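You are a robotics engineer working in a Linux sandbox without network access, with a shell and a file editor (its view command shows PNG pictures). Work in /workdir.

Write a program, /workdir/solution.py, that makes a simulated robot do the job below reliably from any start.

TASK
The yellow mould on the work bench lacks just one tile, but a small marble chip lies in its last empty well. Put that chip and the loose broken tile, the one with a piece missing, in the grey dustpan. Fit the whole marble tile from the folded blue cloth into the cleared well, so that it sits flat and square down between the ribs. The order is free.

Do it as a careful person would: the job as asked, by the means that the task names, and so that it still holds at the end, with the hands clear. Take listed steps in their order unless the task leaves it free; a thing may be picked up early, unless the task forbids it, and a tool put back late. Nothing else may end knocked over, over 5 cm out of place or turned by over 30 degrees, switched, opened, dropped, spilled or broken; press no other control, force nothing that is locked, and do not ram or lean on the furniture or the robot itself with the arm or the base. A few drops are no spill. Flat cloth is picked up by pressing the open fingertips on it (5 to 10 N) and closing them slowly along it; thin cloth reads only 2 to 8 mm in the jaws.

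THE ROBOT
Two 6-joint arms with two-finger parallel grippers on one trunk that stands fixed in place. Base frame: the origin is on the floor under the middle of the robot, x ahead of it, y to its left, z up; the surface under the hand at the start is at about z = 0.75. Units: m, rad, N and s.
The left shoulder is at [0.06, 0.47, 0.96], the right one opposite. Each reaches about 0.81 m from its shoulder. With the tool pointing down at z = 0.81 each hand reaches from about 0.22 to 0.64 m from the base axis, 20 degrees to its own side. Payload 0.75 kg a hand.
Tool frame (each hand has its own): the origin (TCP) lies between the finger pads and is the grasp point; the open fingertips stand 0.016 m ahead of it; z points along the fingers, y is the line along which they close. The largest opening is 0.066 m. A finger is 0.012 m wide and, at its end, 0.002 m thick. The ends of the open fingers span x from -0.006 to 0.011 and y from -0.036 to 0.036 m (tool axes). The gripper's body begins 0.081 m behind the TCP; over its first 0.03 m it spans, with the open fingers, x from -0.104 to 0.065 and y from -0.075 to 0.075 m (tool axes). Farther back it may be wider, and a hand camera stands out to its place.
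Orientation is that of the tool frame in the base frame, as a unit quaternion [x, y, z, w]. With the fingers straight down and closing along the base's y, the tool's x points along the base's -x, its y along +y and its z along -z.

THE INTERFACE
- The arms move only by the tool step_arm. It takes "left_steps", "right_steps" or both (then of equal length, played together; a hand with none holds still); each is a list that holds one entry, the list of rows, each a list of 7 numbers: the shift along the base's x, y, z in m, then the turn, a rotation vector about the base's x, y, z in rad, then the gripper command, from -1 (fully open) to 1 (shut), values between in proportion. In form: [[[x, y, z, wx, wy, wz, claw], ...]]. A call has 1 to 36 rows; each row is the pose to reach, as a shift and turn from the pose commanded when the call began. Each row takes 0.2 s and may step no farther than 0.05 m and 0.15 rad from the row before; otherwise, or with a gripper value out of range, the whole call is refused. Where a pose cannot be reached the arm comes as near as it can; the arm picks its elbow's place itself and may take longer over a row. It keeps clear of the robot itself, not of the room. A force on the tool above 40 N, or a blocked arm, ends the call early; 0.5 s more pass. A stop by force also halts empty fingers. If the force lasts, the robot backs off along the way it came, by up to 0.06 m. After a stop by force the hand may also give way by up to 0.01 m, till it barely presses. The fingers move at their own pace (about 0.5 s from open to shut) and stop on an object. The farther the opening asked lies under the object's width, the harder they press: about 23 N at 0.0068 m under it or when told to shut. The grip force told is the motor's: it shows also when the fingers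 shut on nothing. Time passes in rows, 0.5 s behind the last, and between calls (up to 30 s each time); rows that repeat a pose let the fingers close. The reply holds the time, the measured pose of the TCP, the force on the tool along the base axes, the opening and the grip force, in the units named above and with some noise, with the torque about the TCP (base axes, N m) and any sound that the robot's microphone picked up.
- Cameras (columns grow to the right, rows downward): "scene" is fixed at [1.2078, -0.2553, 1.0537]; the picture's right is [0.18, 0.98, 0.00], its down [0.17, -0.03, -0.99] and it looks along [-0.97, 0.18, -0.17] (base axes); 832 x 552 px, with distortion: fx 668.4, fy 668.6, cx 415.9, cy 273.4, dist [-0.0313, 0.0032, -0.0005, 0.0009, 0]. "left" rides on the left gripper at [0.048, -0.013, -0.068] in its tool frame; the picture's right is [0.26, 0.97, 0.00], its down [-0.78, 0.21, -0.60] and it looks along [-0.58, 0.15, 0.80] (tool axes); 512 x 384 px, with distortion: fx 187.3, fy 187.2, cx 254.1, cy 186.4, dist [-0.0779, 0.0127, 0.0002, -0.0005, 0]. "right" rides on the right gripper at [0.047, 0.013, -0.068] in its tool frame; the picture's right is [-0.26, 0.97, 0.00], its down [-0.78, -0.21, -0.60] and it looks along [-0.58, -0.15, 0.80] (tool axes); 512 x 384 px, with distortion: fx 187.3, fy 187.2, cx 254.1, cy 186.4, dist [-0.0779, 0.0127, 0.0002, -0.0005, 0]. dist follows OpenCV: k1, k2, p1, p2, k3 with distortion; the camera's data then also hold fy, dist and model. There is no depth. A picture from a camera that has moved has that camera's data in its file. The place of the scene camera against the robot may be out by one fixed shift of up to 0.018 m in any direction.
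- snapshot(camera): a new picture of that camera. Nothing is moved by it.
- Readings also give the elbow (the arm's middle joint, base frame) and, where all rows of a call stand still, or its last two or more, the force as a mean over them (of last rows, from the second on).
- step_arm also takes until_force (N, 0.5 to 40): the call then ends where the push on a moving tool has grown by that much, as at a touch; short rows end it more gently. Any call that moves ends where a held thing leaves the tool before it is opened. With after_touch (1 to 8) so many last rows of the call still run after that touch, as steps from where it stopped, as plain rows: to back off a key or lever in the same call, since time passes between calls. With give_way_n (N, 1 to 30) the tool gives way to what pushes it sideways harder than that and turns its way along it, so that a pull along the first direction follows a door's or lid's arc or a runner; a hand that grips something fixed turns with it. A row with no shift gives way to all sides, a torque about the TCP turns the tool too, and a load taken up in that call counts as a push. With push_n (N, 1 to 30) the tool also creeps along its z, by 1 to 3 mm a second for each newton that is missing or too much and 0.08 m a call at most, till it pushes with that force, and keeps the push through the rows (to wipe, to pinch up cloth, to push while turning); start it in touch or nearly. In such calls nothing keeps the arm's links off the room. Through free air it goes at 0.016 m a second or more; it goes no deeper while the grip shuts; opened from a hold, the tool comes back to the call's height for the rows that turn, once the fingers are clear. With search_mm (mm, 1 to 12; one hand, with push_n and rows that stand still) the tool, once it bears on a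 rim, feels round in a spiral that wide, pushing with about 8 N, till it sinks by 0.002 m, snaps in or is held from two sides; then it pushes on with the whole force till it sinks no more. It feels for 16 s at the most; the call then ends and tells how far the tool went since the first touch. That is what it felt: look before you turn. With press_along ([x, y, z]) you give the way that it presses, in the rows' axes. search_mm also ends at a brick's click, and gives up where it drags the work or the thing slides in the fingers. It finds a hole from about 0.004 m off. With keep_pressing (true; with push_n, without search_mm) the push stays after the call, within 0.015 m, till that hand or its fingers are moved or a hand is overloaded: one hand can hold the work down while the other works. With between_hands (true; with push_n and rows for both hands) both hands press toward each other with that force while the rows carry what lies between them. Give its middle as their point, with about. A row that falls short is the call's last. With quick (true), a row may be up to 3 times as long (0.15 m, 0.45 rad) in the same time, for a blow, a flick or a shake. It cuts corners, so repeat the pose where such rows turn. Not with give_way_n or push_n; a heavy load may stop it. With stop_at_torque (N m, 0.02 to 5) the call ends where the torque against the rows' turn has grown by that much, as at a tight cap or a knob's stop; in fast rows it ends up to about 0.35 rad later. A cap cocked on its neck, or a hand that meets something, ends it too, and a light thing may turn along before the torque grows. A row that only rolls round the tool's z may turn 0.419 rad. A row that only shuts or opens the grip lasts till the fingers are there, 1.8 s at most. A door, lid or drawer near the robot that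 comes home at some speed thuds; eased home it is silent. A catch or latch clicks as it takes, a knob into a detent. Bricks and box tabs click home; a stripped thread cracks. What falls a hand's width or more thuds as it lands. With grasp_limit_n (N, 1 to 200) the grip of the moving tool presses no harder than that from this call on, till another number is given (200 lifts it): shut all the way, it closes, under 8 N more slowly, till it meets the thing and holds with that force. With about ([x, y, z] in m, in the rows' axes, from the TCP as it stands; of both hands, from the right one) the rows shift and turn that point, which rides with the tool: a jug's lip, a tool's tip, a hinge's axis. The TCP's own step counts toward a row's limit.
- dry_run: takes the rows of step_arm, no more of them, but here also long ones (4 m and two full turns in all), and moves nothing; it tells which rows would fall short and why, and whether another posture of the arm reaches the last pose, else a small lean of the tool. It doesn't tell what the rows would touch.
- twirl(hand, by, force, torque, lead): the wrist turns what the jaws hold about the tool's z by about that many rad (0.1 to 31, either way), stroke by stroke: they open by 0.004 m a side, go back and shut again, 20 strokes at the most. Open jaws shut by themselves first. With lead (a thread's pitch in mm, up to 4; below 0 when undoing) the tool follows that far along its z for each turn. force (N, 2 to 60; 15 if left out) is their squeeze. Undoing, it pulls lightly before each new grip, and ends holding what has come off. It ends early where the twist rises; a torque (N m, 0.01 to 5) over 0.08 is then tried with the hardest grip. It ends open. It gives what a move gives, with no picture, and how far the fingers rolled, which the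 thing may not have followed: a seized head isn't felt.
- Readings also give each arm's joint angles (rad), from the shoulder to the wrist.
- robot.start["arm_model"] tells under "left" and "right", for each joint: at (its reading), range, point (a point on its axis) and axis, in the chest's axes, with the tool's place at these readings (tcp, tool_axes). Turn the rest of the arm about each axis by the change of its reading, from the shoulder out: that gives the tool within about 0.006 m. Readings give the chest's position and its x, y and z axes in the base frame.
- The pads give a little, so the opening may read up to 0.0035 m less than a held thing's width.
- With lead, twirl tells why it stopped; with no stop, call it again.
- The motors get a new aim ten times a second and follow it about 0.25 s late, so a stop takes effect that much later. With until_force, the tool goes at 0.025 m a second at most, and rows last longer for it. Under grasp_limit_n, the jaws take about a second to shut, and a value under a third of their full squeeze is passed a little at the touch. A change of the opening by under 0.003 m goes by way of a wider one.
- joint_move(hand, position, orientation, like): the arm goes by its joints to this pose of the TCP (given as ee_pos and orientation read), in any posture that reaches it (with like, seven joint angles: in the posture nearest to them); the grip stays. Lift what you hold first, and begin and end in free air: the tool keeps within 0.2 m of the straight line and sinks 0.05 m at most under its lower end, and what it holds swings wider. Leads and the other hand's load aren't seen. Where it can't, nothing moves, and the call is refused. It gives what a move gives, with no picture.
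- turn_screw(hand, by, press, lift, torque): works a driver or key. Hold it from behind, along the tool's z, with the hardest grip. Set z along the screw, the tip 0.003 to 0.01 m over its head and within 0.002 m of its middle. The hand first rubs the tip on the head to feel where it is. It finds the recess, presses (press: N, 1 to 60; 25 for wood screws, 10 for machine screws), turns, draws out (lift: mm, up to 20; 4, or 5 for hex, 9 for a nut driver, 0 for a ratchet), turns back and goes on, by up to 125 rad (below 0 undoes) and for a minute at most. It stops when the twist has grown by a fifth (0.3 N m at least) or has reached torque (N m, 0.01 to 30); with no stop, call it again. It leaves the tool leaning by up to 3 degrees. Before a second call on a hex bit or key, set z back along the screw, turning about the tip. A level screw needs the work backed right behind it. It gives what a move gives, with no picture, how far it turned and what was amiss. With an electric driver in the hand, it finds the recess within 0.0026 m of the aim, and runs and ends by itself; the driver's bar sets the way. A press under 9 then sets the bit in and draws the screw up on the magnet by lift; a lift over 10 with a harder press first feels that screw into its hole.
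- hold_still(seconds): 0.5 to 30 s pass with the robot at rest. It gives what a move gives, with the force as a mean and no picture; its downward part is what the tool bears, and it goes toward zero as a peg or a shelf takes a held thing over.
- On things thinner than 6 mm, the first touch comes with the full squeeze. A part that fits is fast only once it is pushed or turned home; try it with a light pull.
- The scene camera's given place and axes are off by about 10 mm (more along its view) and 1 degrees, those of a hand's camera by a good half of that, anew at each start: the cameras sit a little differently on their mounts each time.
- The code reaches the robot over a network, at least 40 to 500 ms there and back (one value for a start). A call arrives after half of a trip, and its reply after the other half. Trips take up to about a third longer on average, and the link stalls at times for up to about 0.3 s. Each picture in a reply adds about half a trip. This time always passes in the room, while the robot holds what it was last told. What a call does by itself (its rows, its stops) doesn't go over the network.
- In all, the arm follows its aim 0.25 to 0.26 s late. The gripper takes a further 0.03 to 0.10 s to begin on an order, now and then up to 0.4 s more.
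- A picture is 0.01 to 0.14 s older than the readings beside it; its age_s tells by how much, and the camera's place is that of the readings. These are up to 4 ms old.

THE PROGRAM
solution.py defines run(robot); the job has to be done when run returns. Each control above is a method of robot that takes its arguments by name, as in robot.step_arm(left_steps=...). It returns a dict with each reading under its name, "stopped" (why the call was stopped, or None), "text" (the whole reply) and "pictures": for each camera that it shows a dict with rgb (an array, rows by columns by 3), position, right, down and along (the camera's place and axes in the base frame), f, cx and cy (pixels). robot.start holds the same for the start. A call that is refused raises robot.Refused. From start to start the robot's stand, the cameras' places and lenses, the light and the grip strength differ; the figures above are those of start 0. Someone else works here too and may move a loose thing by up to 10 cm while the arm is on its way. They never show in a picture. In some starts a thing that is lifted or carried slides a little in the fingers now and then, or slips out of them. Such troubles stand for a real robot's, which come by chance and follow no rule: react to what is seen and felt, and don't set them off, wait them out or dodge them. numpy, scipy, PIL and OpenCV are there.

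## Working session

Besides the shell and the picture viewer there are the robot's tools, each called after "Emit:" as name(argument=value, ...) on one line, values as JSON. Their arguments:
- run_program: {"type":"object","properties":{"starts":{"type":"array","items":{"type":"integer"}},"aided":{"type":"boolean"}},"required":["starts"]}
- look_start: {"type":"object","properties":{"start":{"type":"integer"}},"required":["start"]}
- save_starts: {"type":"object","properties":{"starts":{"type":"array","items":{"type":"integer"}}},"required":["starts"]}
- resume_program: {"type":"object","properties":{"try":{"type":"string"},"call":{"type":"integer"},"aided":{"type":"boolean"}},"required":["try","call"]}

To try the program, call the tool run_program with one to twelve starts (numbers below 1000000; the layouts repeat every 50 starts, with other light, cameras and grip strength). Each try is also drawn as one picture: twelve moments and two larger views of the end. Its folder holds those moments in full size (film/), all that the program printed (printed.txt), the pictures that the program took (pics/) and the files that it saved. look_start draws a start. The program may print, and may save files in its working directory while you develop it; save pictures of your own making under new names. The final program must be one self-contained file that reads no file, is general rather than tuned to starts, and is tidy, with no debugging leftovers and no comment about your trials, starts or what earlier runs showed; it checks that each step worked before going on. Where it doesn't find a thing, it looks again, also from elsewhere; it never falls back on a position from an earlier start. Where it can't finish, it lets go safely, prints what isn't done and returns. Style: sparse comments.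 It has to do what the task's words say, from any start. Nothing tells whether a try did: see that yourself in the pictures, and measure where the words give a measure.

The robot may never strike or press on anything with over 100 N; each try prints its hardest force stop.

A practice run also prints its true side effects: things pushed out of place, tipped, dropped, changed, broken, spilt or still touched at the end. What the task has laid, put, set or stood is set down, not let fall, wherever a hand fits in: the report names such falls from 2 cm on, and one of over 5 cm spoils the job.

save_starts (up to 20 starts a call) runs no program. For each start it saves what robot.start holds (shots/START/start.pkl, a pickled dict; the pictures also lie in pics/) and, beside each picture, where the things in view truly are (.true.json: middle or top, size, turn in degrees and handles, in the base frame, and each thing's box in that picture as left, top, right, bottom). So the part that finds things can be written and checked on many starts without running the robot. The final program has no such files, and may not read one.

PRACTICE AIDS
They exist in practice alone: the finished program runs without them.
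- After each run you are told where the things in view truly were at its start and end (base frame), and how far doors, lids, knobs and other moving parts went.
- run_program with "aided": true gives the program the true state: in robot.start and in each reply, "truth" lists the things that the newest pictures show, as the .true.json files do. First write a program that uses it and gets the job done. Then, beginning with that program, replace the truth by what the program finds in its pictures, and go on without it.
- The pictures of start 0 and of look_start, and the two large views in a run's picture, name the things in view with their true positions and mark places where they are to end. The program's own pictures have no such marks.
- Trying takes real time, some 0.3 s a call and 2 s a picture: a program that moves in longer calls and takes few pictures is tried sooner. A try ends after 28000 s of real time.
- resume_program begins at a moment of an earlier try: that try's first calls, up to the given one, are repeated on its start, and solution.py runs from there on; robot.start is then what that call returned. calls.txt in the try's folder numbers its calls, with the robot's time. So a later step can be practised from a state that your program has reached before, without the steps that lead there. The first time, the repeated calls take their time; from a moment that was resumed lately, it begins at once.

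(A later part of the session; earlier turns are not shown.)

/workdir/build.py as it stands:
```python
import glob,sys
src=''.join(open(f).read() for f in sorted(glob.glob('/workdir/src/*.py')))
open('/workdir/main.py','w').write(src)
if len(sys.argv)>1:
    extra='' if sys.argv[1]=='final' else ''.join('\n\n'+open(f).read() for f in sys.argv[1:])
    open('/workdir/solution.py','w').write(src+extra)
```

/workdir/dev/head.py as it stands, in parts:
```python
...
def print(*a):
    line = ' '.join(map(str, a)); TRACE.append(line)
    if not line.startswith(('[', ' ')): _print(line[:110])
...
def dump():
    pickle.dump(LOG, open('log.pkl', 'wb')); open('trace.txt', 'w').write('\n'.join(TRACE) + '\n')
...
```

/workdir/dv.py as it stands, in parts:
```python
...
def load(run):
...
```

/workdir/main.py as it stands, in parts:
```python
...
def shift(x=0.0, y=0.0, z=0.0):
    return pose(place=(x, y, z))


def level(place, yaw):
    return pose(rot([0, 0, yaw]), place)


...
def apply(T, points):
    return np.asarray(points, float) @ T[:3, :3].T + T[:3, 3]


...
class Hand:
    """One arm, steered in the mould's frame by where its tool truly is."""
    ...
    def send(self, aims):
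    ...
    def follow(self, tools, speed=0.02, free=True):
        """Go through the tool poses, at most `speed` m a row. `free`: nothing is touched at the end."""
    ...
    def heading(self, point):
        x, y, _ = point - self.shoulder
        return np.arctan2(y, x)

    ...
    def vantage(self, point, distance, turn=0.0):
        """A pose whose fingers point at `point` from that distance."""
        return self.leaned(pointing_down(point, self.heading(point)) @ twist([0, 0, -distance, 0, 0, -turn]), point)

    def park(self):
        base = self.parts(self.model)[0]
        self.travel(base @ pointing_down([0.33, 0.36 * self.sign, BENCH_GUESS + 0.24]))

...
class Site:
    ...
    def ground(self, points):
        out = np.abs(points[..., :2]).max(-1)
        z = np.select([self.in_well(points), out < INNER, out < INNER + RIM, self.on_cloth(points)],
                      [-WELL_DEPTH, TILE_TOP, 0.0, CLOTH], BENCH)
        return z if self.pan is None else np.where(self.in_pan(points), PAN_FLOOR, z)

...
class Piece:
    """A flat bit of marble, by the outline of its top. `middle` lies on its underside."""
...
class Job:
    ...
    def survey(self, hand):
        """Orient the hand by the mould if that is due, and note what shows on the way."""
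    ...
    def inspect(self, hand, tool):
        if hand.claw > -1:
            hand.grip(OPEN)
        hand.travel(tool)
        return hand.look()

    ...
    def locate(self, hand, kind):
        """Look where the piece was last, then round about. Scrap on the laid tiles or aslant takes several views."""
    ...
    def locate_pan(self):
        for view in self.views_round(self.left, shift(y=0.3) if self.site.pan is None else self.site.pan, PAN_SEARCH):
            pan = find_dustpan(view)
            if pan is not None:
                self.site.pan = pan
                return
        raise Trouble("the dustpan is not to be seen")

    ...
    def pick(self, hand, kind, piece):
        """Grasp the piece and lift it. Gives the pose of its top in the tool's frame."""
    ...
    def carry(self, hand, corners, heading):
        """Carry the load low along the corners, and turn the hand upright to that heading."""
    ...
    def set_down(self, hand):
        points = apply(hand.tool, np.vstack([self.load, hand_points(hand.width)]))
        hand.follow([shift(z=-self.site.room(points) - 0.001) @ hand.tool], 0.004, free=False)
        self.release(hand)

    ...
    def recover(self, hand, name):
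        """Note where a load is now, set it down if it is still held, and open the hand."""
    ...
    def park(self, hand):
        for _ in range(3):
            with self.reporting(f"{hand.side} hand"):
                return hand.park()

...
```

```bash
cd /workdir && for n in 41 43 42; do echo == $n; cut -c1-150 runs/024_start$n/trace.txt | awk -v n=$n 'n!=41 || NR<45 || /tile/'; done
```

```text
== 41
fake move left [-38.9  36.    0.    0.    0.   -2.5]
      true [-159.5  181.5   -5. ] -90.0 0
broken tile: the mould is no longer where it was
   at [-196.9  229.   103.2] w 66.1
[14] locate broken tile [-163.8  185.4   -8. ] 1501 False tilt [0. 0.]
      true [-159.5  181.5   -5. ] -90.0 0
[15] pick broken tile w 46.8
[18] locate broken tile [-16.9 306.8  -3. ] 1640 False tilt [0. 0.]
      true [-16.5 301.5  -1. ] -119.0 0
[20] locate chip [-127.6  -25.3   -5. ] 66 False tilt [0. 0.]
      true [-127.5  -25.5   -3. ] -90.0 0
[22] pick chip w 6.4
chip: the left arm stopped: stopped in row 31 (left hand): the held thing left the tool; the commanded pose is now the measured one
   at [  7.1 125.5  29.1] w 0.0
[27] compare 1.11
[27] locate chip [-24.9 157.1   0. ] 71 True tilt [0. 0.]
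      true [-25.5 155.5   3. ] 2.0 90
[27] drag to [-120.5   38.7  107.3]
chip: the fingers don't fit round the chip
   at [-120.5   38.7  107.3] w 66.1
[32] compare 0.76
[38] locate chip [-25.1 157.5   0. ] 71 True tilt [0. 0.]
      true [-25.5 155.5   3. ] 2.0 90
[38] drag to [-31.9  26.2 157.4]
chip: the fingers don't fit round the chip
   at [-31.9  26.2 157.4] w 66.1
[43] compare 0.90
[49] locate chip [-26.  157.4   0. ] 71 True tilt [0. 0.]
      true [-25.5 155.5   3. ] 2.0 90
[49] drag to [-32.7  26.1 157.2]
chip: the fingers don't fit round the chip
   at [-32.7  26.1 157.2] w 66.1
[54] compare 0.76
[60] locate chip [-25.3 157.6  -0. ] 71 True tilt [0. 0.]
      true [-25.5 155.5   3. ] 2.0 90
[60] drag to [-32.7  25.9 157. ]
chip: the fingers don't fit round the chip
   at [-32.7  25.9 157. ] w 66.1
[65] compare 0.86
[71] locate chip [-24.5 157.3   0. ] 71 True tilt [0. 0.]
      true [-25.5 155.5   3. ] 2.0 90
[71] drag to [-32.1  26.4 156.3]
chip: the fingers don't fit round the chip
   at [-32.1  26.4 156.3] w 66.1
[212] locate tile [ -96.7 -380.2   12. ] 2293 False tilt [0. 0.]
[213] pick tile w 46.8
tile: the right arm stopped: stopped in row 12 (right hand): the held thing left the tool; the commanded pose is now the measured one
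[215] locate tile [-104.4 -319.1    1.3] 2304 False tilt [-0.2 26.2]
tile: the right arm stopped: stopped in row 5 (right hand): the held thing left the tool; the commanded pose is now the measured one
[218] locate tile [-104.  -319.9    1.3] 2304 False tilt [-0.1 26.6]
[220] pick tile w 46.8
tile: the right arm stopped: stopped in row 22 (right hand): the held thing left the tool; the commanded pose is now the measured one
[222] locate tile [-133.9  -49.4    0.9] 2304 False tilt [0.3 0.1]
[223] pick tile w 46.8
[228] pick tile w 46.8
[233] pick tile w 46.8
tile: the right arm stopped: stopped in row 6 (right hand): the held thing left the tool; the commanded pose is now the measured one
[236] pick tile w 46.8
[241] pick tile w 46.8
tile: the right arm stopped: stopped in row 35 (right hand): the held thing left the tool; the commanded pose is now the measured one
tile: the mould is no longer where it was
[250] locate tile [-131.2  -47.8    0.4] 2304 False tilt [0.2 1.8]
[251] pick tile w 47.0
== 43
fake move left [19.1 28.9  0.   0.   0.   2.5]
      true [-159.5  181.5   -5. ] -90.0 0
broken tile: the mould is no longer where it was
   at [-152.2  208.1  102.1] w 65.9
[14] locate broken tile [-163.7  185.5   -8. ] 1454 False tilt [0. 0.]
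      true [-159.5  181.5   -5. ] -90.0 0
[16] pick broken tile w 47.0
[19] locate broken tile [-15.6 308.1  -3. ] 1612 False tilt [0. 0.]
      true [-13.5 301.5  -1. ] -118.0 0
[21] locate chip [-127.7  -25.3   -5. ] 63 False tilt [0. 0.]
      true [-127.5  -25.5   -3. ] -90.0 0
[24] pick chip w 6.5
[27] locate chip [-35.2 239.1  -3. ] 60 False tilt [0. 0.]
      true [-35.5 238.5  -2. ] -20.0 0
[34] locate_cloth [-107.4 -429.4   12. ] [156. 152.]
fake move right [ 17.5 -33.    0.    0.    0.    0.8]
[35] locate tile [ -81.9 -437.    12. ] 2278 False tilt [0. 0.]
[36] pick tile w 47.0
[37] find [ 0.6  1.  14.6] yaw -0.2 tilt [-0.3 -0.3]
[38] find [-0.6  2.1 13.8] yaw -0.0 tilt [-0.7 -0.3]
tile: the mould is no longer where it was
   at [-126.7  -25.8   25.6] w 65.9
[45] find None
[46] locate_cloth [ -93.6 -451.7   12. ] [151.  159.1]
[47] find [-22.2  13.7   6.8] yaw 1.7 tilt [0.7 0.1]
[47] locate tile [-149.7  -11.8    0.8] 2304 False tilt [0.7 0.1]
[48] find [-22.1  13.7   7.1] yaw 1.8 tilt [ 0.3 -0.3]
[48] find [-22.1  13.7   7.1] yaw 1.8 tilt [ 0.3 -0.3]
[48] pick tile w 47.0
[49] find [-0.5 -2.  17. ] yaw -0.1 tilt [-0.   0.9]
[50] find [-0.7  0.8 10.5] yaw -0.0 tilt [0.1 0.7]
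[51] find [ 1.  -1.   3.4] yaw -0.2 tilt [0.5 5.8]
[53] nudge done
[54] find [1.1 0.6 0.8] yaw 0.1 tilt [ 0.4 -0.3]
== 42
fake move left [-48.3  40.1   0.    0.    0.    7. ]
      true [-159.5  181.5   -5. ] -90.0 0
broken tile: the mould is no longer where it was
   at [-232.3  201.9  102.9] w 65.9
[14] locate broken tile [-163.8  185.4   -8. ] 1439 False tilt [0. 0.]
      true [-159.5  181.5   -5. ] -90.0 0
[15] pick broken tile w 47.2
[18] locate broken tile [-18.1 309.5  -3. ] 1615 False tilt [0. 0.]
      true [-15.5 304.5  -1. ] -112.0 0
[20] locate chip [-127.6  -25.    -5. ] 56 False tilt [0. 0.]
      true [-127.5  -25.5   -3. ] -90.0 0
[21] pick chip w 7.0
[24] locate chip [-30.2 237.9  -3. ] 59 False tilt [0. 0.]
      true [-29.5 237.5  -2. ] -13.0 0
[31] locate_cloth [-109.6 -429.    12. ] [158. 154.]
fake move right [-36.9 -49.9   0.    0.    0.   -2.1]
[32] locate tile [-155.1 -447.8   12. ] 2331 False tilt [0. 0.]
[33] pick tile w 47.2
tile: the right arm stopped: stopped in row 36 (right hand): the held thing left the tool; the commanded pose is now the measured one
   at [-141.2 -167.6   30.3] w 0.0
[34] locate_cloth [-159.1 -475.6   12. ] [158. 154.]
[35] find [   0.2 -162.9    7.3] yaw -2.6 tilt [-0.3  1.2]
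[35] locate tile [-127.3 -188.6    1.3] 2304 False tilt [-0.3  1.2]
[36] find [  -4.2 -160.1    7. ] yaw -4.1 tilt [0.1 0.2]
[36] find [  -4.2 -160.1    7. ] yaw -4.1 tilt [0.1 0.2]
[36] pick tile w 47.2
[37] find [-2.4 -5.6 23.3] yaw 2.7 tilt [  1.7 -14.3]
[38] find [ 7.8 -1.6 21.1] yaw -0.4 tilt [  0.3 -15.4]
[39] find [ 2.  -2.7  9.5] yaw 0.1 tilt [-0.9  2.1]
[41] nudge done
[42] find [-5.5  1.6  6.3] yaw 1.0 tilt [-0.3  1.2]
[43] find [-4.9  1.8  6. ] yaw 0.9 tilt [-0.7  1. ]
[43] find [-4.9  1.8  6. ] yaw 0.9 tilt [-0.7  1. ]
[43] pick tile w 47.2
[44] find [-0.3  2.2 14.3] yaw -0.2 tilt [ 1.1 -0.7]
[45] find [-4.2 -2.1 14.9] yaw 0.0 tilt [0.9 0.4]
[46] find [4.8 0.2 8.2] yaw -0.3 tilt [-0.3  1.6]
[47] find [5.3 0.6 7.3] yaw -0.4 tilt [-0.5  1.4]
[47] find [5.3 0.6 7.3] yaw -0.4 tilt [-0.5  1.4]
tile: the right hand has lost its load
   at [-119.4  -23.1   19.4] w 10.5
tile: the mould is no longer where it was
   at [-125.7  -20.2   26.7] w 65.9
[54] find None
[55] locate_cloth [-110.8 -431.3   12. ] [158. 154.]
[56] find [44.  52.4  6.3] yaw 1.2 tilt [0.1 0.7]
[56] locate tile [-83.5  26.8   0.3] 2304 False tilt [0.1 0.7]
[57] find [43.8 52.1  7.3] yaw 1.2 tilt [0.  0.3]
[57] find [43.8 52.1  7.2] yaw 1.2 tilt [0.  0.3]
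[57] pick tile w 47.2
[58] find [ 0.3  0.1 24.9] yaw -0.3 tilt [17.7 -0.8]
[59] find [ 1.5 -0.5 20.6] yaw 0.0 tilt [17.6 -0.7]
[60] find [0.2 0.4 3.2] yaw -0.5 tilt [ 0.3 -5.6]
[62] nudge done
[63] find [ 0.  -0.6  0.8] yaw 0.1 tilt [0.3 0.2]
```

View /workdir/runs/024_start41/film.png

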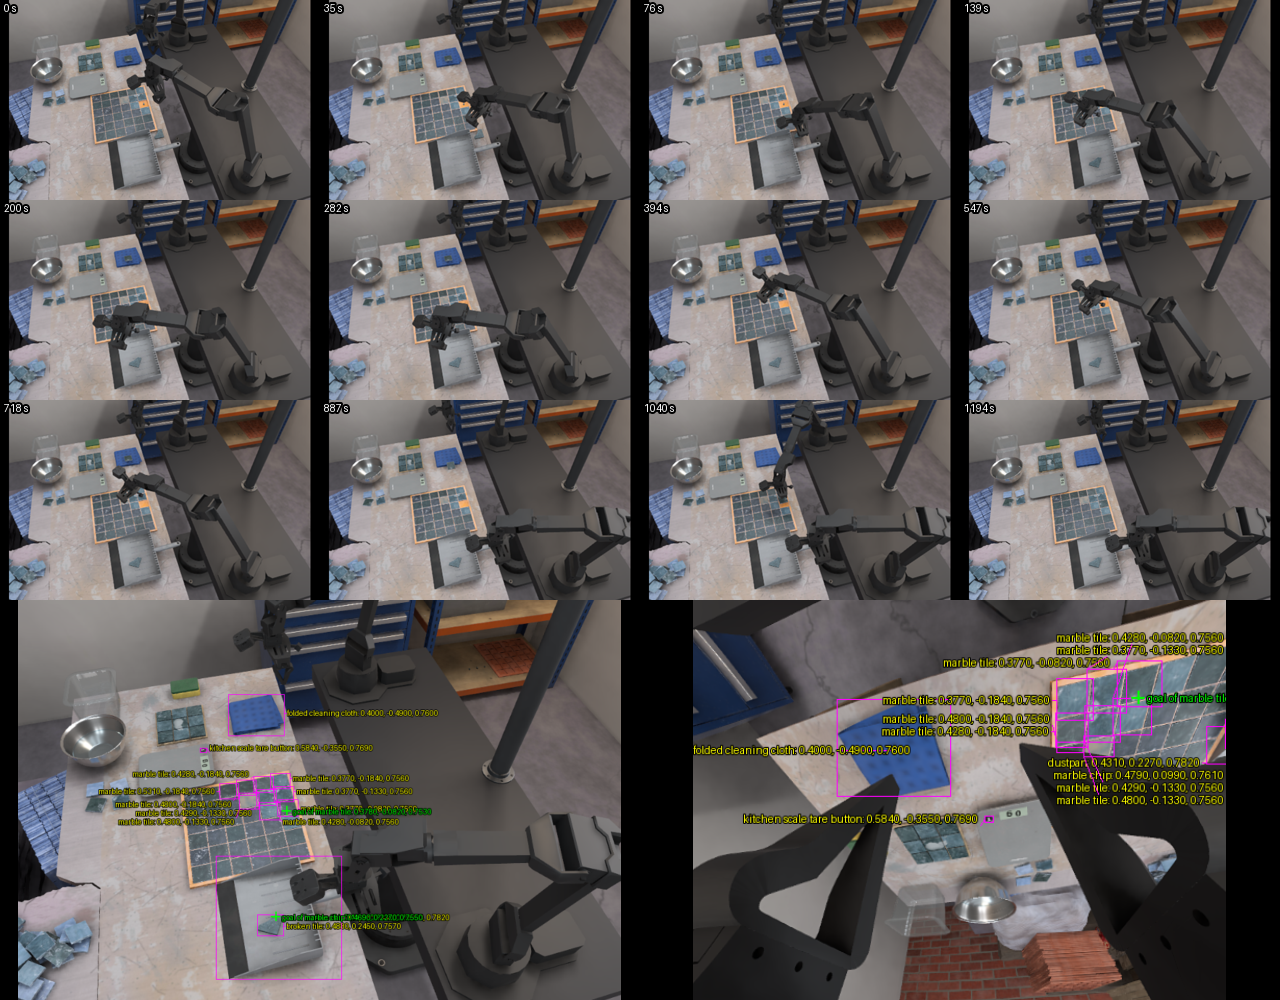

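```bash
cd /workdir && cat > dev/e10.py <<'EOF'
class Limited:
    def __init__(self, robot): self.robot, self.limit = robot, None
    def __getattr__(self, k): return getattr(self.robot, k)
    def step_arm(self, **k):
        if self.limit is not None: k['grasp_limit_n'] = self.limit
        r = self.robot.step_arm(**k); self.last = r
        return r
def chip_truth(job, hand):
    job.inspect(hand, hand.vantage(np.array([-0.06, 0.0, 0]), 0.2))
    ts = {t['name']: t for t in (hand.truth or [])}
    t, w = ts.get('marble chip'), ts.get('first row third well')
    if w: job.wt = np.array(w['top'])
    return (np.array(t['centre']) - job.wt + [-.1275, -.0255, -.005], t['yaw'], t['tilt']) if t else None
def run(robot):
    robot = Limited(robot)
    job = Job(robot); hand = job.left
    job.park(job.right); job.survey(hand); job.locate_pan()
    chip_truth(job, hand)
    slips = 0
    for go in range(16):
        force = (200, 5)[slips % 2]
        try:
            robot.limit = 200
            piece = job.locate(hand, 'chip')
            _grip = Hand.grip
            def grip(self, w):
                robot.limit = force if w == 0 else 200
                _grip(self, w)
                if w == 0 and force < 200: self.send([self.aim] * 5)
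            Hand.grip = grip
            try: job.pick(hand, 'chip', piece)
            finally: Hand.grip = _grip
            ff = robot.last['left_finger_force']
            job.carry(hand, [np.array([-0.05, 0.0, 0])], hand.heading(np.zeros(3)))
            T = hand.tool
            for k in range(3):
                hand.follow([shift(0.03, 0) @ T, shift(0.03, -0.04) @ T, shift(0, -0.04) @ T, T] * 2, 0.01)
            job.set_down(hand); job.near['chip'] = hand.tip * [1, 1, 0]
            print(f'go {go} force {force} {ff}: no slip')
        except job.troubles as e:
            at = hand.tip
            job.recover(hand, 'chip')
            if 'left the tool' in str(e) or 'lost' in str(e):
                slips += 1
                t = chip_truth(job, hand)
                print(f'go {go} force {force} t {robot.last["time"]:.0f}: slip at', at[:2] * 1000, 'went', None if t is None else ((t[0] - at)[:2] * 1000, t[2]))
                if t is not None: job.near['chip'] = t[0] * [1, 1, 0]
            else: print(f'go {go}', e)
    dump()
EOF
python3 build.py dev/head.py dev/e10.py && python3 -c "import solution"
```

```text
(no output)
```

Emit:
run_program(starts=[41,34,18], aided=true)

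```text
start 41: the program ran to its end; ended at 649 s after 367 calls; force stops 0; side effects: none; picture: runs/025_start41/film.png
truly, at the start (base frame, m): broken tile middle [0.345, 0.125, 0.753], turned -90.0 degrees; dustpan top [0.47, 0.23, 0.755], turned 0.0 degrees; marble chip middle [0.377, -0.082, 0.755], turned -90.0 degrees; marble tile middle [0.4, -0.46, 0.773], turned -90.0 degrees; first row third well top [0.377, -0.082, 0.753], turned 90.0 degrees; marble tile middle [0.377, 0.071, 0.756], turned 180.0 degrees; marble tile middle [0.377, 0.02, 0.756], turned 90.0 degrees; marble tile middle [0.428, 0.071, 0.756], turned 90.0 degrees; marble tile middle [0.429, 0.02, 0.756], turned 90.0 degrees; marble tile middle [0.377, -0.031, 0.756], turned -90.0 degrees; marble tile middle [0.48, 0.071, 0.756], turned 0.0 degrees; marble tile middle [0.428, -0.031, 0.756], turned 180.0 degrees; marble tile middle [0.48, 0.02, 0.756], turned 180.0 degrees; marble tile middle [0.48, -0.031, 0.756], turned 0.0 degrees; dustpan middle [0.432, 0.23, 0.782], turned 0.0 degrees; marble tile middle [0.53, 0.071, 0.756], turned 180.0 degrees
truly, at the end (base frame, m): broken tile middle [0.345, 0.125, 0.753], turned -90.0 degrees; dustpan top [0.47, 0.23, 0.755], turned 0.0 degrees; marble chip middle [0.456, -0.053, 0.761], turned -67.0 degrees; marble tile middle [0.4, -0.46, 0.773], turned -90.0 degrees; first row third well top [0.378, -0.082, 0.753], turned 90.0 degrees; marble tile middle [0.48, -0.031, 0.756], turned 0.0 degrees; marble tile middle [0.428, -0.031, 0.756], turned -180.0 degrees; marble tile middle [0.48, -0.083, 0.756], turned -90.0 degrees; marble tile middle [0.429, -0.083, 0.756], turned -90.0 degrees; yellow tile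 mould middle [0.505, -0.057, 0.754], turned 90.0 degrees; marble tile middle [0.48, 0.02, 0.756], turned 180.0 degrees; marble tile middle [0.531, -0.031, 0.756], turned -90.0 degrees; marble tile middle [0.429, 0.02, 0.756], turned 90.0 degrees; marble tile middle [0.531, -0.082, 0.756], turned 90.0 degrees; marble tile middle [0.378, -0.031, 0.756], turned -90.0 degrees; marble tile middle [0.48, -0.133, 0.756], turned -90.0 degrees
go 0 the left arm can't get there
go 1 the left arm can't get there
go 2 the left arm can't get there
go 3 the chip is not in the jaws
go 4 the left arm can't get there
go 5 the left arm can't get there
go 6 the left arm can't get there
go 7 the left arm can't get there
go 8 the left arm can't get there
go 9 the left arm can't get there
go 10 the left arm can't get there
go 11 the left arm can't get there
go 12 the left arm can't get there
go 13 the left arm can't get there
go 14 the left arm can't get there
go 15 the left arm can't get there

start 34: the program ran to its end; ended at 551 s after 349 calls; force stops 0; side effects: none; picture: runs/025_start34/film.png
truly, at the start (base frame, m): broken tile middle [0.345, 0.125, 0.753], turned -90.0 degrees; dustpan top [0.47, 0.23, 0.755], turned 0.0 degrees; marble chip middle [0.377, -0.082, 0.755], turned -90.0 degrees; marble tile middle [0.4, -0.46, 0.773], turned -90.0 degrees; first row third well top [0.377, -0.082, 0.753], turned 90.0 degrees; marble tile middle [0.377, -0.184, 0.756], turned -90.0 degrees; marble tile middle [0.428, -0.184, 0.756], turned -90.0 degrees; marble tile middle [0.377, -0.133, 0.756], turned -90.0 degrees; marble tile middle [0.428, -0.133, 0.756], turned 180.0 degrees; marble tile middle [0.48, -0.184, 0.756], turned 180.0 degrees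; marble tile middle [0.479, -0.133, 0.756], turned -90.0 degrees; marble tile middle [0.428, -0.082, 0.756], turned -90.0 degrees; marble tile middle [0.377, 0.071, 0.756], turned 180.0 degrees; marble tile middle [0.53, -0.184, 0.756], turned 180.0 degrees; marble tile middle [0.479, -0.082, 0.756], turned -90.0 degrees; marble tile middle [0.377, -0.031, 0.756], turned -90.0 degrees
truly, at the end (base frame, m): broken tile middle [0.345, 0.125, 0.753], turned -90.0 degrees; dustpan top [0.47, 0.23, 0.755], turned 0.0 degrees; marble chip middle [0.456, -0.051, 0.761], turned -68.0 degrees; marble tile middle [0.4, -0.46, 0.773], turned -90.0 degrees; first row third well top [0.378, -0.082, 0.753], turned 90.0 degrees; marble tile middle [0.429, -0.031, 0.756], turned -180.0 degrees; marble tile middle [0.479, -0.032, 0.756], turned 0.0 degrees; marble tile middle [0.429, -0.082, 0.756], turned -90.0 degrees; marble tile middle [0.48, -0.082, 0.756], turned -90.0 degrees; yellow tile mould middle [0.505, -0.057, 0.754], turned 90.0 degrees; marble tile middle [0.429, 0.02, 0.756], turned 90.0 degrees; marble tile middle [0.48, 0.02, 0.756], turned 180.0 degrees; marble tile middle [0.378, -0.031, 0.756], turned -90.0 degrees; marble tile middle [0.531, -0.031, 0.756], turned -90.0 degrees; marble tile middle [0.531, -0.082, 0.756], turned 90.0 degrees; marble tile middle [0.429, -0.133, 0.756], turned 180.0 degrees
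truly, parts that move: kitchen scale tare button slides from 0 (shut) to 2 (open) mm: -0 at the start, -0 to -0 on the way, -0 at the end
go 0 the left arm can't get there
go 1 the left arm can't get there
go 2 the left arm can't get there
go 3 the left arm can't get there
go 4 the left arm can't get there
go 5 the left arm can't get there
go 6 the left arm can't get there
go 7 the left arm can't get there
go 8 the left arm can't get there
go 9 the left arm can't get there
go 10 the left arm can't get there
go 11 the left arm can't get there
go 12 the left arm can't get there
go 13 the left arm can't get there
go 14 the left arm can't get there
go 15 the left arm can't get there

start 18: the program ran to its end; ended at 613 s after 348 calls; force stops 0; side effects: none; picture: runs/025_start18/film.png
truly, at the start (base frame, m): broken tile middle [0.395, 0.125, 0.753], turned -90.0 degrees; dustpan top [0.52, 0.23, 0.755], turned 0.0 degrees; marble chip middle [0.427, -0.082, 0.755], turned -90.0 degrees; marble tile middle [0.45, -0.46, 0.773], turned -90.0 degrees; first row third well top [0.427, -0.082, 0.753], turned 90.0 degrees; marble tile middle [0.427, -0.184, 0.756], turned -90.0 degrees; marble tile middle [0.478, -0.184, 0.756], turned -90.0 degrees; marble tile middle [0.427, -0.133, 0.756], turned -90.0 degrees; marble tile middle [0.479, -0.133, 0.756], turned -180.0 degrees; marble tile middle [0.53, -0.184, 0.756], turned 180.0 degrees; marble tile middle [0.427, 0.071, 0.756], turned 180.0 degrees; marble tile middle [0.427, 0.02, 0.756], turned 90.0 degrees; marble tile middle [0.529, -0.133, 0.756], turned -90.0 degrees; marble tile middle [0.478, 0.071, 0.756], turned 90.0 degrees; marble tile middle [0.478, -0.082, 0.756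], turned -90.0 degrees; marble tile middle [0.581, -0.184, 0.756], turned 180.0 degrees
truly, at the end (base frame, m): broken tile middle [0.395, 0.125, 0.753], turned -90.0 degrees; dustpan top [0.52, 0.23, 0.755], turned 0.0 degrees; marble chip middle [0.503, -0.053, 0.761], turned -34.0 degrees; marble tile middle [0.45, -0.46, 0.773], turned -90.0 degrees; first row third well top [0.428, -0.082, 0.753], turned 90.0 degrees; marble tile middle [0.479, -0.031, 0.756], turned 180.0 degrees; marble tile middle [0.529, -0.031, 0.756], turned 0.0 degrees; marble tile middle [0.479, -0.082, 0.756], turned -90.0 degrees; marble tile middle [0.529, -0.082, 0.756], turned -90.0 degrees; yellow tile mould middle [0.555, -0.057, 0.754], turned 90.0 degrees; marble tile middle [0.479, 0.02, 0.756], turned 90.0 degrees; marble tile middle [0.428, -0.031, 0.756], turned -90.0 degrees; marble tile middle [0.53, 0.02, 0.756], turned -180.0 degrees; marble tile middle [0.581, -0.031, 0.756], turned -90.0 degrees; marble tile middle [0.479, -0.133, 0.756], turned -180.0 degrees; marble tile middle [0.581, -0.082, 0.756], turned 90.0 degrees
go 0 the left arm can't get there
go 1 the fingers don't fit round the chip
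go 2 the left arm can't get there
go 3 the left arm can't get there
go 4 the left arm can't get there
go 5 the left arm can't get there
go 6 the left arm can't get there
go 7 the left arm can't get there
go 8 the left arm can't get there
go 9 the left arm can't get there
go 10 the fingers don't fit round the chip
go 11 the left arm can't get there
go 12 the left arm can't get there
go 13 the left arm can't get there
go 14 the left arm can't get there
go 15 the left arm can't get there
```

```bash
cd /workdir && sed -i 's/np.array(\[-0.05, 0.0, 0\])/np.array([-0.05, 0.02, 0])/; s/\[shift(0.03, 0) @ T, shift(0.03, -0.04) @ T, shift(0, -0.04) @ T, T\] \* 2, 0.01/[shift(-0.03, 0, 0.002) @ T, shift(-0.03, 0.04, 0.002) @ T, shift(0, 0.04, 0.002) @ T, shift(-0.005, 0.005, 0.002) @ T] * 2, 0.01/; s/range(16)/range(10)/' dev/e10.py && python3 build.py dev/head.py dev/e10.py && python3 -c "import solution" && grep -n "shift(-0.03" solution.py
```

```text
1559:                hand.follow([shift(-0.03, 0, 0.002) @ T, shift(-0.03, 0.04, 0.002) @ T, shift(0, 0.04, 0.002) @ T, shift(-0.005, 0.005, 0.002) @ T] * 2, 0.01)
```

Emit:
run_program(starts=[41,34], aided=true)

```text
start 41: the program ran to its end; ended at 496 s after 221 calls; force stops 0; side effects: bench chip tipped; picture: runs/026_start41/film.png
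truly, at the start (base frame, m): broken tile middle [0.345, 0.125, 0.753], turned -90.0 degrees; dustpan top [0.47, 0.23, 0.755], turned 0.0 degrees; marble chip middle [0.377, -0.082, 0.755], turned -90.0 degrees; marble tile middle [0.4, -0.46, 0.773], turned -90.0 degrees; first row third well top [0.377, -0.082, 0.753], turned 90.0 degrees; marble tile middle [0.377, 0.071, 0.756], turned 180.0 degrees; marble tile middle [0.377, 0.02, 0.756], turned 90.0 degrees; marble tile middle [0.428, 0.071, 0.756], turned 90.0 degrees; marble tile middle [0.429, 0.02, 0.756], turned 90.0 degrees; marble tile middle [0.377, -0.031, 0.756], turned -90.0 degrees; marble tile middle [0.48, 0.071, 0.756], turned 0.0 degrees; marble tile middle [0.428, -0.031, 0.756], turned 180.0 degrees; marble tile middle [0.48, 0.02, 0.756], turned 180.0 degrees; marble tile middle [0.48, -0.031, 0.756], turned 0.0 degrees; dustpan middle [0.432, 0.23, 0.782], turned 0.0 degrees; marble tile middle [0.53, 0.071, 0.756], turned 180.0 degrees
truly, at the end (base frame, m): broken tile middle [0.345, 0.125, 0.753], turned -90.0 degrees; dustpan top [0.47, 0.23, 0.755], turned 0.0 degrees; marble chip middle [0.446, -0.025, 0.761], turned -104.0 degrees; marble tile middle [0.4, -0.46, 0.773], turned -90.0 degrees; first row third well top [0.377, -0.082, 0.753], turned 90.0 degrees; marble tile middle [0.428, -0.032, 0.756], turned 180.0 degrees; marble tile middle [0.48, -0.032, 0.756], turned 0.0 degrees; marble tile middle [0.429, 0.02, 0.756], turned 90.0 degrees; marble tile middle [0.48, 0.02, 0.756], turned 180.0 degrees; marble tile middle [0.428, -0.082, 0.756], turned -90.0 degrees; marble tile middle [0.479, -0.082, 0.756], turned -90.0 degrees; yellow tile mould middle [0.505, -0.057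, 0.754], turned 90.0 degrees; marble tile middle [0.378, -0.031, 0.756], turned -90.0 degrees; marble tile middle [0.531, -0.031, 0.756], turned -90.0 degrees; marble tile middle [0.377, 0.02, 0.756], turned 90.0 degrees; marble tile middle [0.531, 0.02, 0.756], turned -90.0 degrees
go 0 force 200 33.1: no slip
go 1 force 200 t 127: slip at [-58.2  36.2] went (array([ 79.7, 116.3]), 177)
go 2 the fingers don't fit round the chip
go 3 the fingers don't fit round the chip
go 4 the fingers don't fit round the chip
go 5 the fingers don't fit round the chip
go 6 force 5 4.3: no slip
go 7 force 5 25.5: no slip
go 8 force 5 5.3: no slip
go 9 force 5 17.6: no slip

start 34: the program ran to its end; ended at 614 s after 270 calls; force stops 0; side effects: bench chip tipped; picture: runs/026_start34/film.png
truly, at the start (base frame, m): broken tile middle [0.345, 0.125, 0.753], turned -90.0 degrees; dustpan top [0.47, 0.23, 0.755], turned 0.0 degrees; marble chip middle [0.377, -0.082, 0.755], turned -90.0 degrees; marble tile middle [0.4, -0.46, 0.773], turned -90.0 degrees; first row third well top [0.377, -0.082, 0.753], turned 90.0 degrees; marble tile middle [0.377, -0.184, 0.756], turned -90.0 degrees; marble tile middle [0.428, -0.184, 0.756], turned -90.0 degrees; marble tile middle [0.377, -0.133, 0.756], turned -90.0 degrees; marble tile middle [0.428, -0.133, 0.756], turned 180.0 degrees; marble tile middle [0.48, -0.184, 0.756], turned 180.0 degrees; marble tile middle [0.479, -0.133, 0.756], turned -90.0 degrees; marble tile middle [0.428, -0.082, 0.756], turned -90.0 degrees; marble tile middle [0.377, 0.071, 0.756], turned 180.0 degrees; marble tile middle [0.53, -0.184, 0.756], turned 180.0 degrees; marble tile middle [0.479, -0.082, 0.756], turned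 -90.0 degrees; marble tile middle [0.377, -0.031, 0.756], turned -90.0 degrees
truly, at the end (base frame, m): broken tile middle [0.345, 0.125, 0.753], turned -90.0 degrees; dustpan top [0.47, 0.23, 0.755], turned 0.0 degrees; marble chip middle [0.447, -0.029, 0.762], turned 102.0 degrees; marble tile middle [0.4, -0.46, 0.773], turned -90.0 degrees; first row third well top [0.378, -0.082, 0.753], turned 90.0 degrees; marble tile middle [0.429, -0.031, 0.756], turned -180.0 degrees; marble tile middle [0.479, -0.032, 0.756], turned 0.0 degrees; marble tile middle [0.429, 0.02, 0.756], turned 90.0 degrees; marble tile middle [0.429, -0.082, 0.756], turned -90.0 degrees; marble tile middle [0.479, 0.019, 0.756], turned 180.0 degrees; marble tile middle [0.48, -0.082, 0.756], turned -90.0 degrees; yellow tile mould middle [0.505, -0.057, 0.754], turned 90.0 degrees; marble tile middle [0.378, -0.031, 0.756], turned -90.0 degrees; marble tile middle [0.531, -0.031, 0.756], turned -90.0 degrees; marble tile middle [0.377, 0.02, 0.756], turned 90.0 degrees; marble tile middle [0.531, 0.02, 0.756], turned -90.0 degrees
truly, parts that move: kitchen scale tare button slides from 0 (shut) to 2 (open) mm: -0 at the start, -0 to -0 on the way, -0 at the end
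go 0 force 200 32.6: no slip
go 1 force 200 32.9: no slip
go 2 force 200 33.2: no slip
go 3 force 200 t 265: slip at [-58.8  30.1] went (array([27.3, 57.4]), 0)
go 4 force 5 16.4: no slip
go 5 force 5 5.4: no slip
go 6 force 5 22.3: no slip
go 7 force 5 18.9: no slip
go 8 force 5 t 557: slip at [-56.2  36.3] went (array([4.7, 6.2]), 90)
go 9 force 200 33.0: no slip
```

```bash
cd /workdir && python3 - <<'EOF'
import json
for t in json.load(open('/workdir/shots/0/pics/000_scene.true.json'))['things']:
    if t['name'] in('marble chip','dustpan','broken tile'): print(t)
EOF
cat > dev/e11.py <<'EOF'
class Spy:
    def __init__(self, robot): self.robot = robot
    def __getattr__(self, k): return getattr(self.robot, k)
    def step_arm(self, **k):
        self.last = self.robot.step_arm(**k)
        return self.last
def chip_truth(job, hand):
    job.inspect(hand, hand.vantage(np.array([-0.08, 0.04, 0]), 0.16))
    ts = {t['name']: t for t in (hand.truth or [])}
    t, w = ts.get('marble chip'), ts.get('first row third well')
    if w: job.wt = np.array(w['top'])
    return (np.array(t['centre']) - job.wt + [-.1275, -.0255, -.005], t['yaw'], t['tilt']) if t else None
def run(robot):
    robot = Spy(robot)
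    job = Job(robot); hand = job.left
    job.park(job.right); job.survey(hand); job.locate_pan()
    t0 = t = chip_truth(job, hand)
    shape = job.locate(hand, 'chip')
    _grip = Hand.grip
    slips = 0; forces = []
    for go in range(22):
        under = (0.0005, 0.0)[slips % 2]
        def grip(self, w):
            _grip(self, w)
            if w == 0 and self.width > 0.003:
                w0 = self.width
                _grip(self, self.width - under)
                forces.append(f'{under * 1000}:{w0 * 1000:.1f}>{self.width * 1000:.1f}/{robot.last["left_finger_force"]}')
        Hand.grip = grip
        try:
            piece = Piece(apply(level([*t[0][:2], job.site.ground(t[0])], np.radians(t[1] - t0[1])), shape.outline - shape.middle)); piece.by_change = True
            job.pick(hand, 'chip', piece)
            for k in range(3):
                job.carry(hand, [np.array([-0.11, 0.0, 0]), np.array([-0.03, 0.07, 0]), np.array([-0.1, 0.08, 0]), np.array([-0.08, 0.04, 0])], hand.heading(np.zeros(3)))
            forces.append(f'({robot.last["left_finger_force"]})')
            job.set_down(hand)
            t = chip_truth(job, hand)
        except job.troubles as e:
            at, before = hand.tip, t[2]
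            job.recover(hand, 'chip')
            t = chip_truth(job, hand)
            if t is None: break
            if 'left the tool' in str(e) or 'lost' in str(e):
                slips += 1
                print(f'go {go} under {under} slip at', at[:2] * 1000, 'went', (t[0] - at)[:2] * 1000, before, '>', t[2])
            else: print(f'go {go}', e)
    print(' ' + ' '.join(forces))
    dump()
EOF
python3 build.py dev/head.py dev/e11.py && python3 -c "import solution"
```

```text
{'name': 'broken tile', 'centre': [0.395, 0.125, 0.753], 'size': [0.048, 0.048, 0.006], 'yaw': -90.0, 'tilt': 0, 'foot_top_z': [0.75, 0.756], 'box': [558, 355, 585, 367]}
{'name': 'dustpan', 'top': [0.52, 0.23, 0.755], 'size': [0.143, 0.202], 'yaw': 0.0}
{'name': 'marble chip', 'centre': [0.427, -0.082, 0.755], 'size': [0.016, 0.01, 0.005], 'yaw': -90.0, 'tilt': 0, 'foot_top_z': [0.753, 0.758], 'box': [428, 377, 440, 383]}
```

Emit:
run_program(starts=[41,34,42,12], aided=true)

```text
start 41: the program ran to its end; ended at 731 s after 295 calls; force stops 0; side effects: bench chip tipped; bench chip is still touched; bench chip was dropped, not set down; picture: runs/027_start41/film.png
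truly, at the start (base frame, m): broken tile middle [0.345, 0.125, 0.753], turned -90.0 degrees; dustpan top [0.47, 0.23, 0.755], turned 0.0 degrees; marble chip middle [0.377, -0.082, 0.755], turned -90.0 degrees; marble tile middle [0.4, -0.46, 0.773], turned -90.0 degrees; first row third well top [0.377, -0.082, 0.753], turned 90.0 degrees; marble tile middle [0.377, 0.071, 0.756], turned 180.0 degrees; marble tile middle [0.377, 0.02, 0.756], turned 90.0 degrees; marble tile middle [0.428, 0.071, 0.756], turned 90.0 degrees; marble tile middle [0.429, 0.02, 0.756], turned 90.0 degrees; marble tile middle [0.377, -0.031, 0.756], turned -90.0 degrees; marble tile middle [0.48, 0.071, 0.756], turned 0.0 degrees; marble tile middle [0.428, -0.031, 0.756], turned 180.0 degrees; marble tile middle [0.48, 0.02, 0.756], turned 180.0 degrees; marble tile middle [0.48, -0.031, 0.756], turned 0.0 degrees; dustpan middle [0.432, 0.23, 0.782], turned 0.0 degrees; marble tile middle [0.53, 0.071, 0.756], turned 180.0 degrees
truly, at the end (base frame, m): broken tile middle [0.345, 0.125, 0.753], turned -90.0 degrees; dustpan top [0.47, 0.23, 0.755], turned 0.0 degrees; marble tile middle [0.4, -0.46, 0.773], turned -90.0 degrees; first row third well top [0.379, -0.08, 0.753], turned 90.0 degrees; marble tile middle [0.431, 0.021, 0.756], turned 90.0 degrees; marble tile middle [0.38, 0.021, 0.756], turned 90.0 degrees; marble tile middle [0.431, -0.029, 0.756], turned 180.0 degrees; marble tile middle [0.379, -0.03, 0.756], turned -90.0 degrees; marble tile middle [0.431, 0.072, 0.756], turned 90.0 degrees; marble tile middle [0.38, 0.072, 0.756], turned 180.0 degrees; marble tile middle [0.481, 0.02, 0.756], turned 180.0 degrees; marble tile middle [0.482, -0.03, 0.756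], turned 0.0 degrees; marble tile middle [0.43, -0.081, 0.756], turned -90.0 degrees; marble tile middle [0.482, 0.072, 0.756], turned 0.0 degrees; marble tile middle [0.481, -0.081, 0.756], turned -90.0 degrees; yellow tile mould middle [0.507, -0.056, 0.754], turned 90.0 degrees
truly, parts that move: kitchen scale tare button slides from 0 (shut) to 2 (open) mm: -0 at the start, -0 to -0 on the way, -0 at the end
go 11 under 0.0005 slip at [-37.   72.4] went [-384.5  -46.9] 0 > 180
go 12 the left arm fell short
go 13 the left arm fell short
go 14 the left arm fell short
go 15 the left arm fell short
go 16 the left arm fell short
go 17 the left arm fell short
go 18 the left arm fell short
go 19 the left arm fell short
go 20 the left arm fell short
go 21 the left arm fell short

start 34: the program ran to its end; ended at 1004 s after 410 calls; force stops 0; side effects: bench chip tipped; picture: runs/027_start34/film.png
truly, at the start (base frame, m): broken tile middle [0.345, 0.125, 0.753], turned -90.0 degrees; dustpan top [0.47, 0.23, 0.755], turned 0.0 degrees; marble chip middle [0.377, -0.082, 0.755], turned -90.0 degrees; marble tile middle [0.4, -0.46, 0.773], turned -90.0 degrees; first row third well top [0.377, -0.082, 0.753], turned 90.0 degrees; marble tile middle [0.377, -0.184, 0.756], turned -90.0 degrees; marble tile middle [0.428, -0.184, 0.756], turned -90.0 degrees; marble tile middle [0.377, -0.133, 0.756], turned -90.0 degrees; marble tile middle [0.428, -0.133, 0.756], turned 180.0 degrees; marble tile middle [0.48, -0.184, 0.756], turned 180.0 degrees; marble tile middle [0.479, -0.133, 0.756], turned -90.0 degrees; marble tile middle [0.428, -0.082, 0.756], turned -90.0 degrees; marble tile middle [0.377, 0.071, 0.756], turned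 180.0 degrees; marble tile middle [0.53, -0.184, 0.756], turned 180.0 degrees; marble tile middle [0.479, -0.082, 0.756], turned -90.0 degrees; marble tile middle [0.377, -0.031, 0.756], turned -90.0 degrees
truly, at the end (base frame, m): broken tile middle [0.345, 0.125, 0.753], turned -90.0 degrees; dustpan top [0.47, 0.23, 0.755], turned 0.0 degrees; marble chip middle [0.426, -0.016, 0.762], turned 130.0 degrees; marble tile middle [0.4, -0.46, 0.773], turned -90.0 degrees; first row third well top [0.379, -0.082, 0.753], turned 90.0 degrees; marble tile middle [0.429, 0.019, 0.756], turned 90.0 degrees; marble tile middle [0.378, 0.02, 0.756], turned 90.0 degrees; marble tile middle [0.379, -0.03, 0.756], turned -90.0 degrees; marble tile middle [0.43, -0.031, 0.756], turned 179.0 degrees; marble tile middle [0.43, 0.071, 0.756], turned 90.0 degrees; marble tile middle [0.379, 0.071, 0.756], turned 180.0 degrees; marble tile middle [0.481, 0.02, 0.756], turned 180.0 degrees; marble tile middle [0.481, -0.031, 0.756], turned 0.0 degrees; marble tile middle [0.43, -0.082, 0.756], turned -90.0 degrees; marble tile middle [0.481, 0.071, 0.756], turned 0.0 degrees; marble tile middle [0.481, -0.082, 0.756], turned -90.0 degrees
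truly, parts that move: kitchen scale tare button slides from 0 (shut) to 2 (open) mm: -0 at the start, -0 to -0 on the way, -0 at the end
go 11 under 0.0005 slip at [-59.3  76.7] went [115.8  39.8] 0 > 90

start 42: the program ran to its end; ended at 1040 s after 424 calls; force stops 0; side effects: bench chip tipped; picture: runs/027_start42/film.png
truly, at the start (base frame, m): broken tile middle [0.345, 0.175, 0.753], turned -90.0 degrees; dustpan top [0.47, 0.28, 0.755], turned 0.0 degrees; marble chip middle [0.377, -0.032, 0.755], turned -90.0 degrees; marble tile middle [0.4, -0.41, 0.773], turned -90.0 degrees; first row third well top [0.377, -0.032, 0.753], turned 90.0 degrees; marble tile middle [0.377, -0.134, 0.756], turned -90.0 degrees; marble tile middle [0.377, -0.083, 0.756], turned -90.0 degrees; marble tile middle [0.428, -0.134, 0.756], turned -90.0 degrees; marble tile middle [0.429, -0.083, 0.756], turned 180.0 degrees; marble tile middle [0.428, -0.032, 0.756], turned -90.0 degrees; marble tile middle [0.48, -0.134, 0.756], turned 180.0 degrees; marble tile middle [0.479, -0.083, 0.756], turned -90.0 degrees; marble tile middle [0.378, 0.019, 0.756], turned -90.0 degrees; marble tile middle [0.377, 0.121, 0.756], turned 180.0 degrees; marble tile middle [0.479, -0.032, 0.756], turned -90.0 degrees; marble tile middle [0.428, 0.019, 0.756], turned 180.0 degrees
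truly, at the end (base frame, m): broken tile middle [0.345, 0.175, 0.753], turned -90.0 degrees; dustpan top [0.47, 0.28, 0.755], turned 0.0 degrees; marble chip middle [0.427, 0.035, 0.762], turned -47.0 degrees; marble tile middle [0.4, -0.41, 0.773], turned -90.0 degrees; first row third well top [0.381, -0.031, 0.753], turned 90.0 degrees; marble tile middle [0.432, 0.07, 0.756], turned 90.0 degrees; marble tile middle [0.433, 0.019, 0.756], turned 179.0 degrees; marble tile middle [0.381, 0.071, 0.756], turned 89.0 degrees; marble tile middle [0.381, 0.02, 0.756], turned -90.0 degrees; marble tile middle [0.483, 0.07, 0.756], turned 180.0 degrees; marble tile middle [0.483, 0.019, 0.756], turned 0.0 degrees; marble tile middle [0.432, 0.121, 0.756], turned 90.0 degrees; marble tile middle [0.432, -0.031, 0.756], turned -90.0 degrees; marble tile middle [0.381, 0.122, 0.756], turned 180.0 degrees; marble tile middle [0.483, 0.121, 0.756], turned 0.0 degrees; marble tile middle [0.483, -0.032, 0.756], turned -90.0 degrees
truly, parts that move: kitchen scale tare button slides from 0 (shut) to 2 (open) mm: -0 at the start, -0 to -0 on the way, -0 at the end
go 7 under 0.0005 slip at [-88.8  81.2] went [19.3 -2.7] 0 > 0
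go 11 under 0.0 slip at [-83.4  44.4] went [ 9.9 -2.9] 0 > 90

start 12: the program ran to its end; ended at 535 s after 248 calls; force stops 0; side effects: bench chip tipped; picture: runs/027_start12/film.png
truly, at the start (base frame, m): broken tile middle [0.395, 0.125, 0.753], turned -90.0 degrees; dustpan top [0.52, 0.23, 0.755], turned 0.0 degrees; marble chip middle [0.427, -0.082, 0.755], turned -90.0 degrees; marble tile middle [0.45, -0.46, 0.773], turned -90.0 degrees; first row third well top [0.427, -0.082, 0.753], turned 90.0 degrees; marble tile middle [0.427, -0.184, 0.756], turned -90.0 degrees; marble tile middle [0.478, -0.184, 0.756], turned -90.0 degrees; marble tile middle [0.53, -0.184, 0.756], turned 180.0 degrees; marble tile middle [0.427, -0.133, 0.756], turned -90.0 degrees; marble tile middle [0.478, -0.133, 0.756], turned 180.0 degrees; marble tile middle [0.529, -0.133, 0.756], turned -90.0 degrees; marble tile middle [0.58, -0.184, 0.756], turned 180.0 degrees; marble tile middle [0.427, 0.071, 0.756], turned 180.0 degrees; marble tile middle [0.427, 0.02, 0.756], turned 90.0 degrees; marble tile middle [0.478, -0.082, 0.756], turned -90.0 degrees; kitchen scale tare button middle [0.634, -0.355, 0.769], slid to -0.0 (shut 0.0, open 0.002)
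truly, at the end (base frame, m): broken tile middle [0.395, 0.125, 0.753], turned -90.0 degrees; dustpan top [0.52, 0.23, 0.755], turned 0.0 degrees; marble chip middle [0.525, -0.044, 0.762], turned 146.0 degrees; marble tile middle [0.45, -0.46, 0.773], turned -90.0 degrees; first row third well top [0.429, -0.083, 0.753], turned 90.0 degrees; marble tile middle [0.43, 0.019, 0.756], turned 90.0 degrees; marble tile middle [0.48, 0.019, 0.756], turned 90.0 degrees; marble tile middle [0.429, 0.07, 0.756], turned 180.0 degrees; marble tile middle [0.429, -0.032, 0.756], turned -90.0 degrees; marble tile middle [0.48, 0.07, 0.756], turned 90.0 degrees; marble tile middle [0.481, -0.031, 0.756], turned 180.0 degrees; marble tile middle [0.531, 0.019, 0.756], turned -180.0 degrees; marble tile middle [0.531, 0.07, 0.756], turned 0.0 degrees; marble tile middle [0.531, -0.032, 0.756], turned 0.0 degrees; marble tile middle [0.48, -0.083, 0.756], turned -90.0 degrees; marble tile middle [0.531, -0.083, 0.756], turned -90.0 degrees
truly, parts that move: kitchen scale tare button slides from 0 (shut) to 2 (open) mm: -0 at the start, -0 to -0 on the way, -0 at the end
go 2 under 0.0005 slip at [-50.6  61.7] went [-67.9  27.8] 0 > 0
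go 9 under 0.0 slip at [-87.   45.5] went [ 55.5 -32. ] 0 > 90
go 10 the fingers don't fit round the chip
go 11 the fingers don't fit round the chip
go 12 the fingers don't fit round the chip
go 13 the fingers don't fit round the chip
go 14 the fingers don't fit round the chip
go 15 the fingers don't fit round the chip
go 16 the fingers don't fit round the chip
go 17 the fingers don't fit round the chip
go 18 the fingers don't fit round the chip
go 19 the fingers don't fit round the chip
go 20 the fingers don't fit round the chip
go 21 the fingers don't fit round the chip
```

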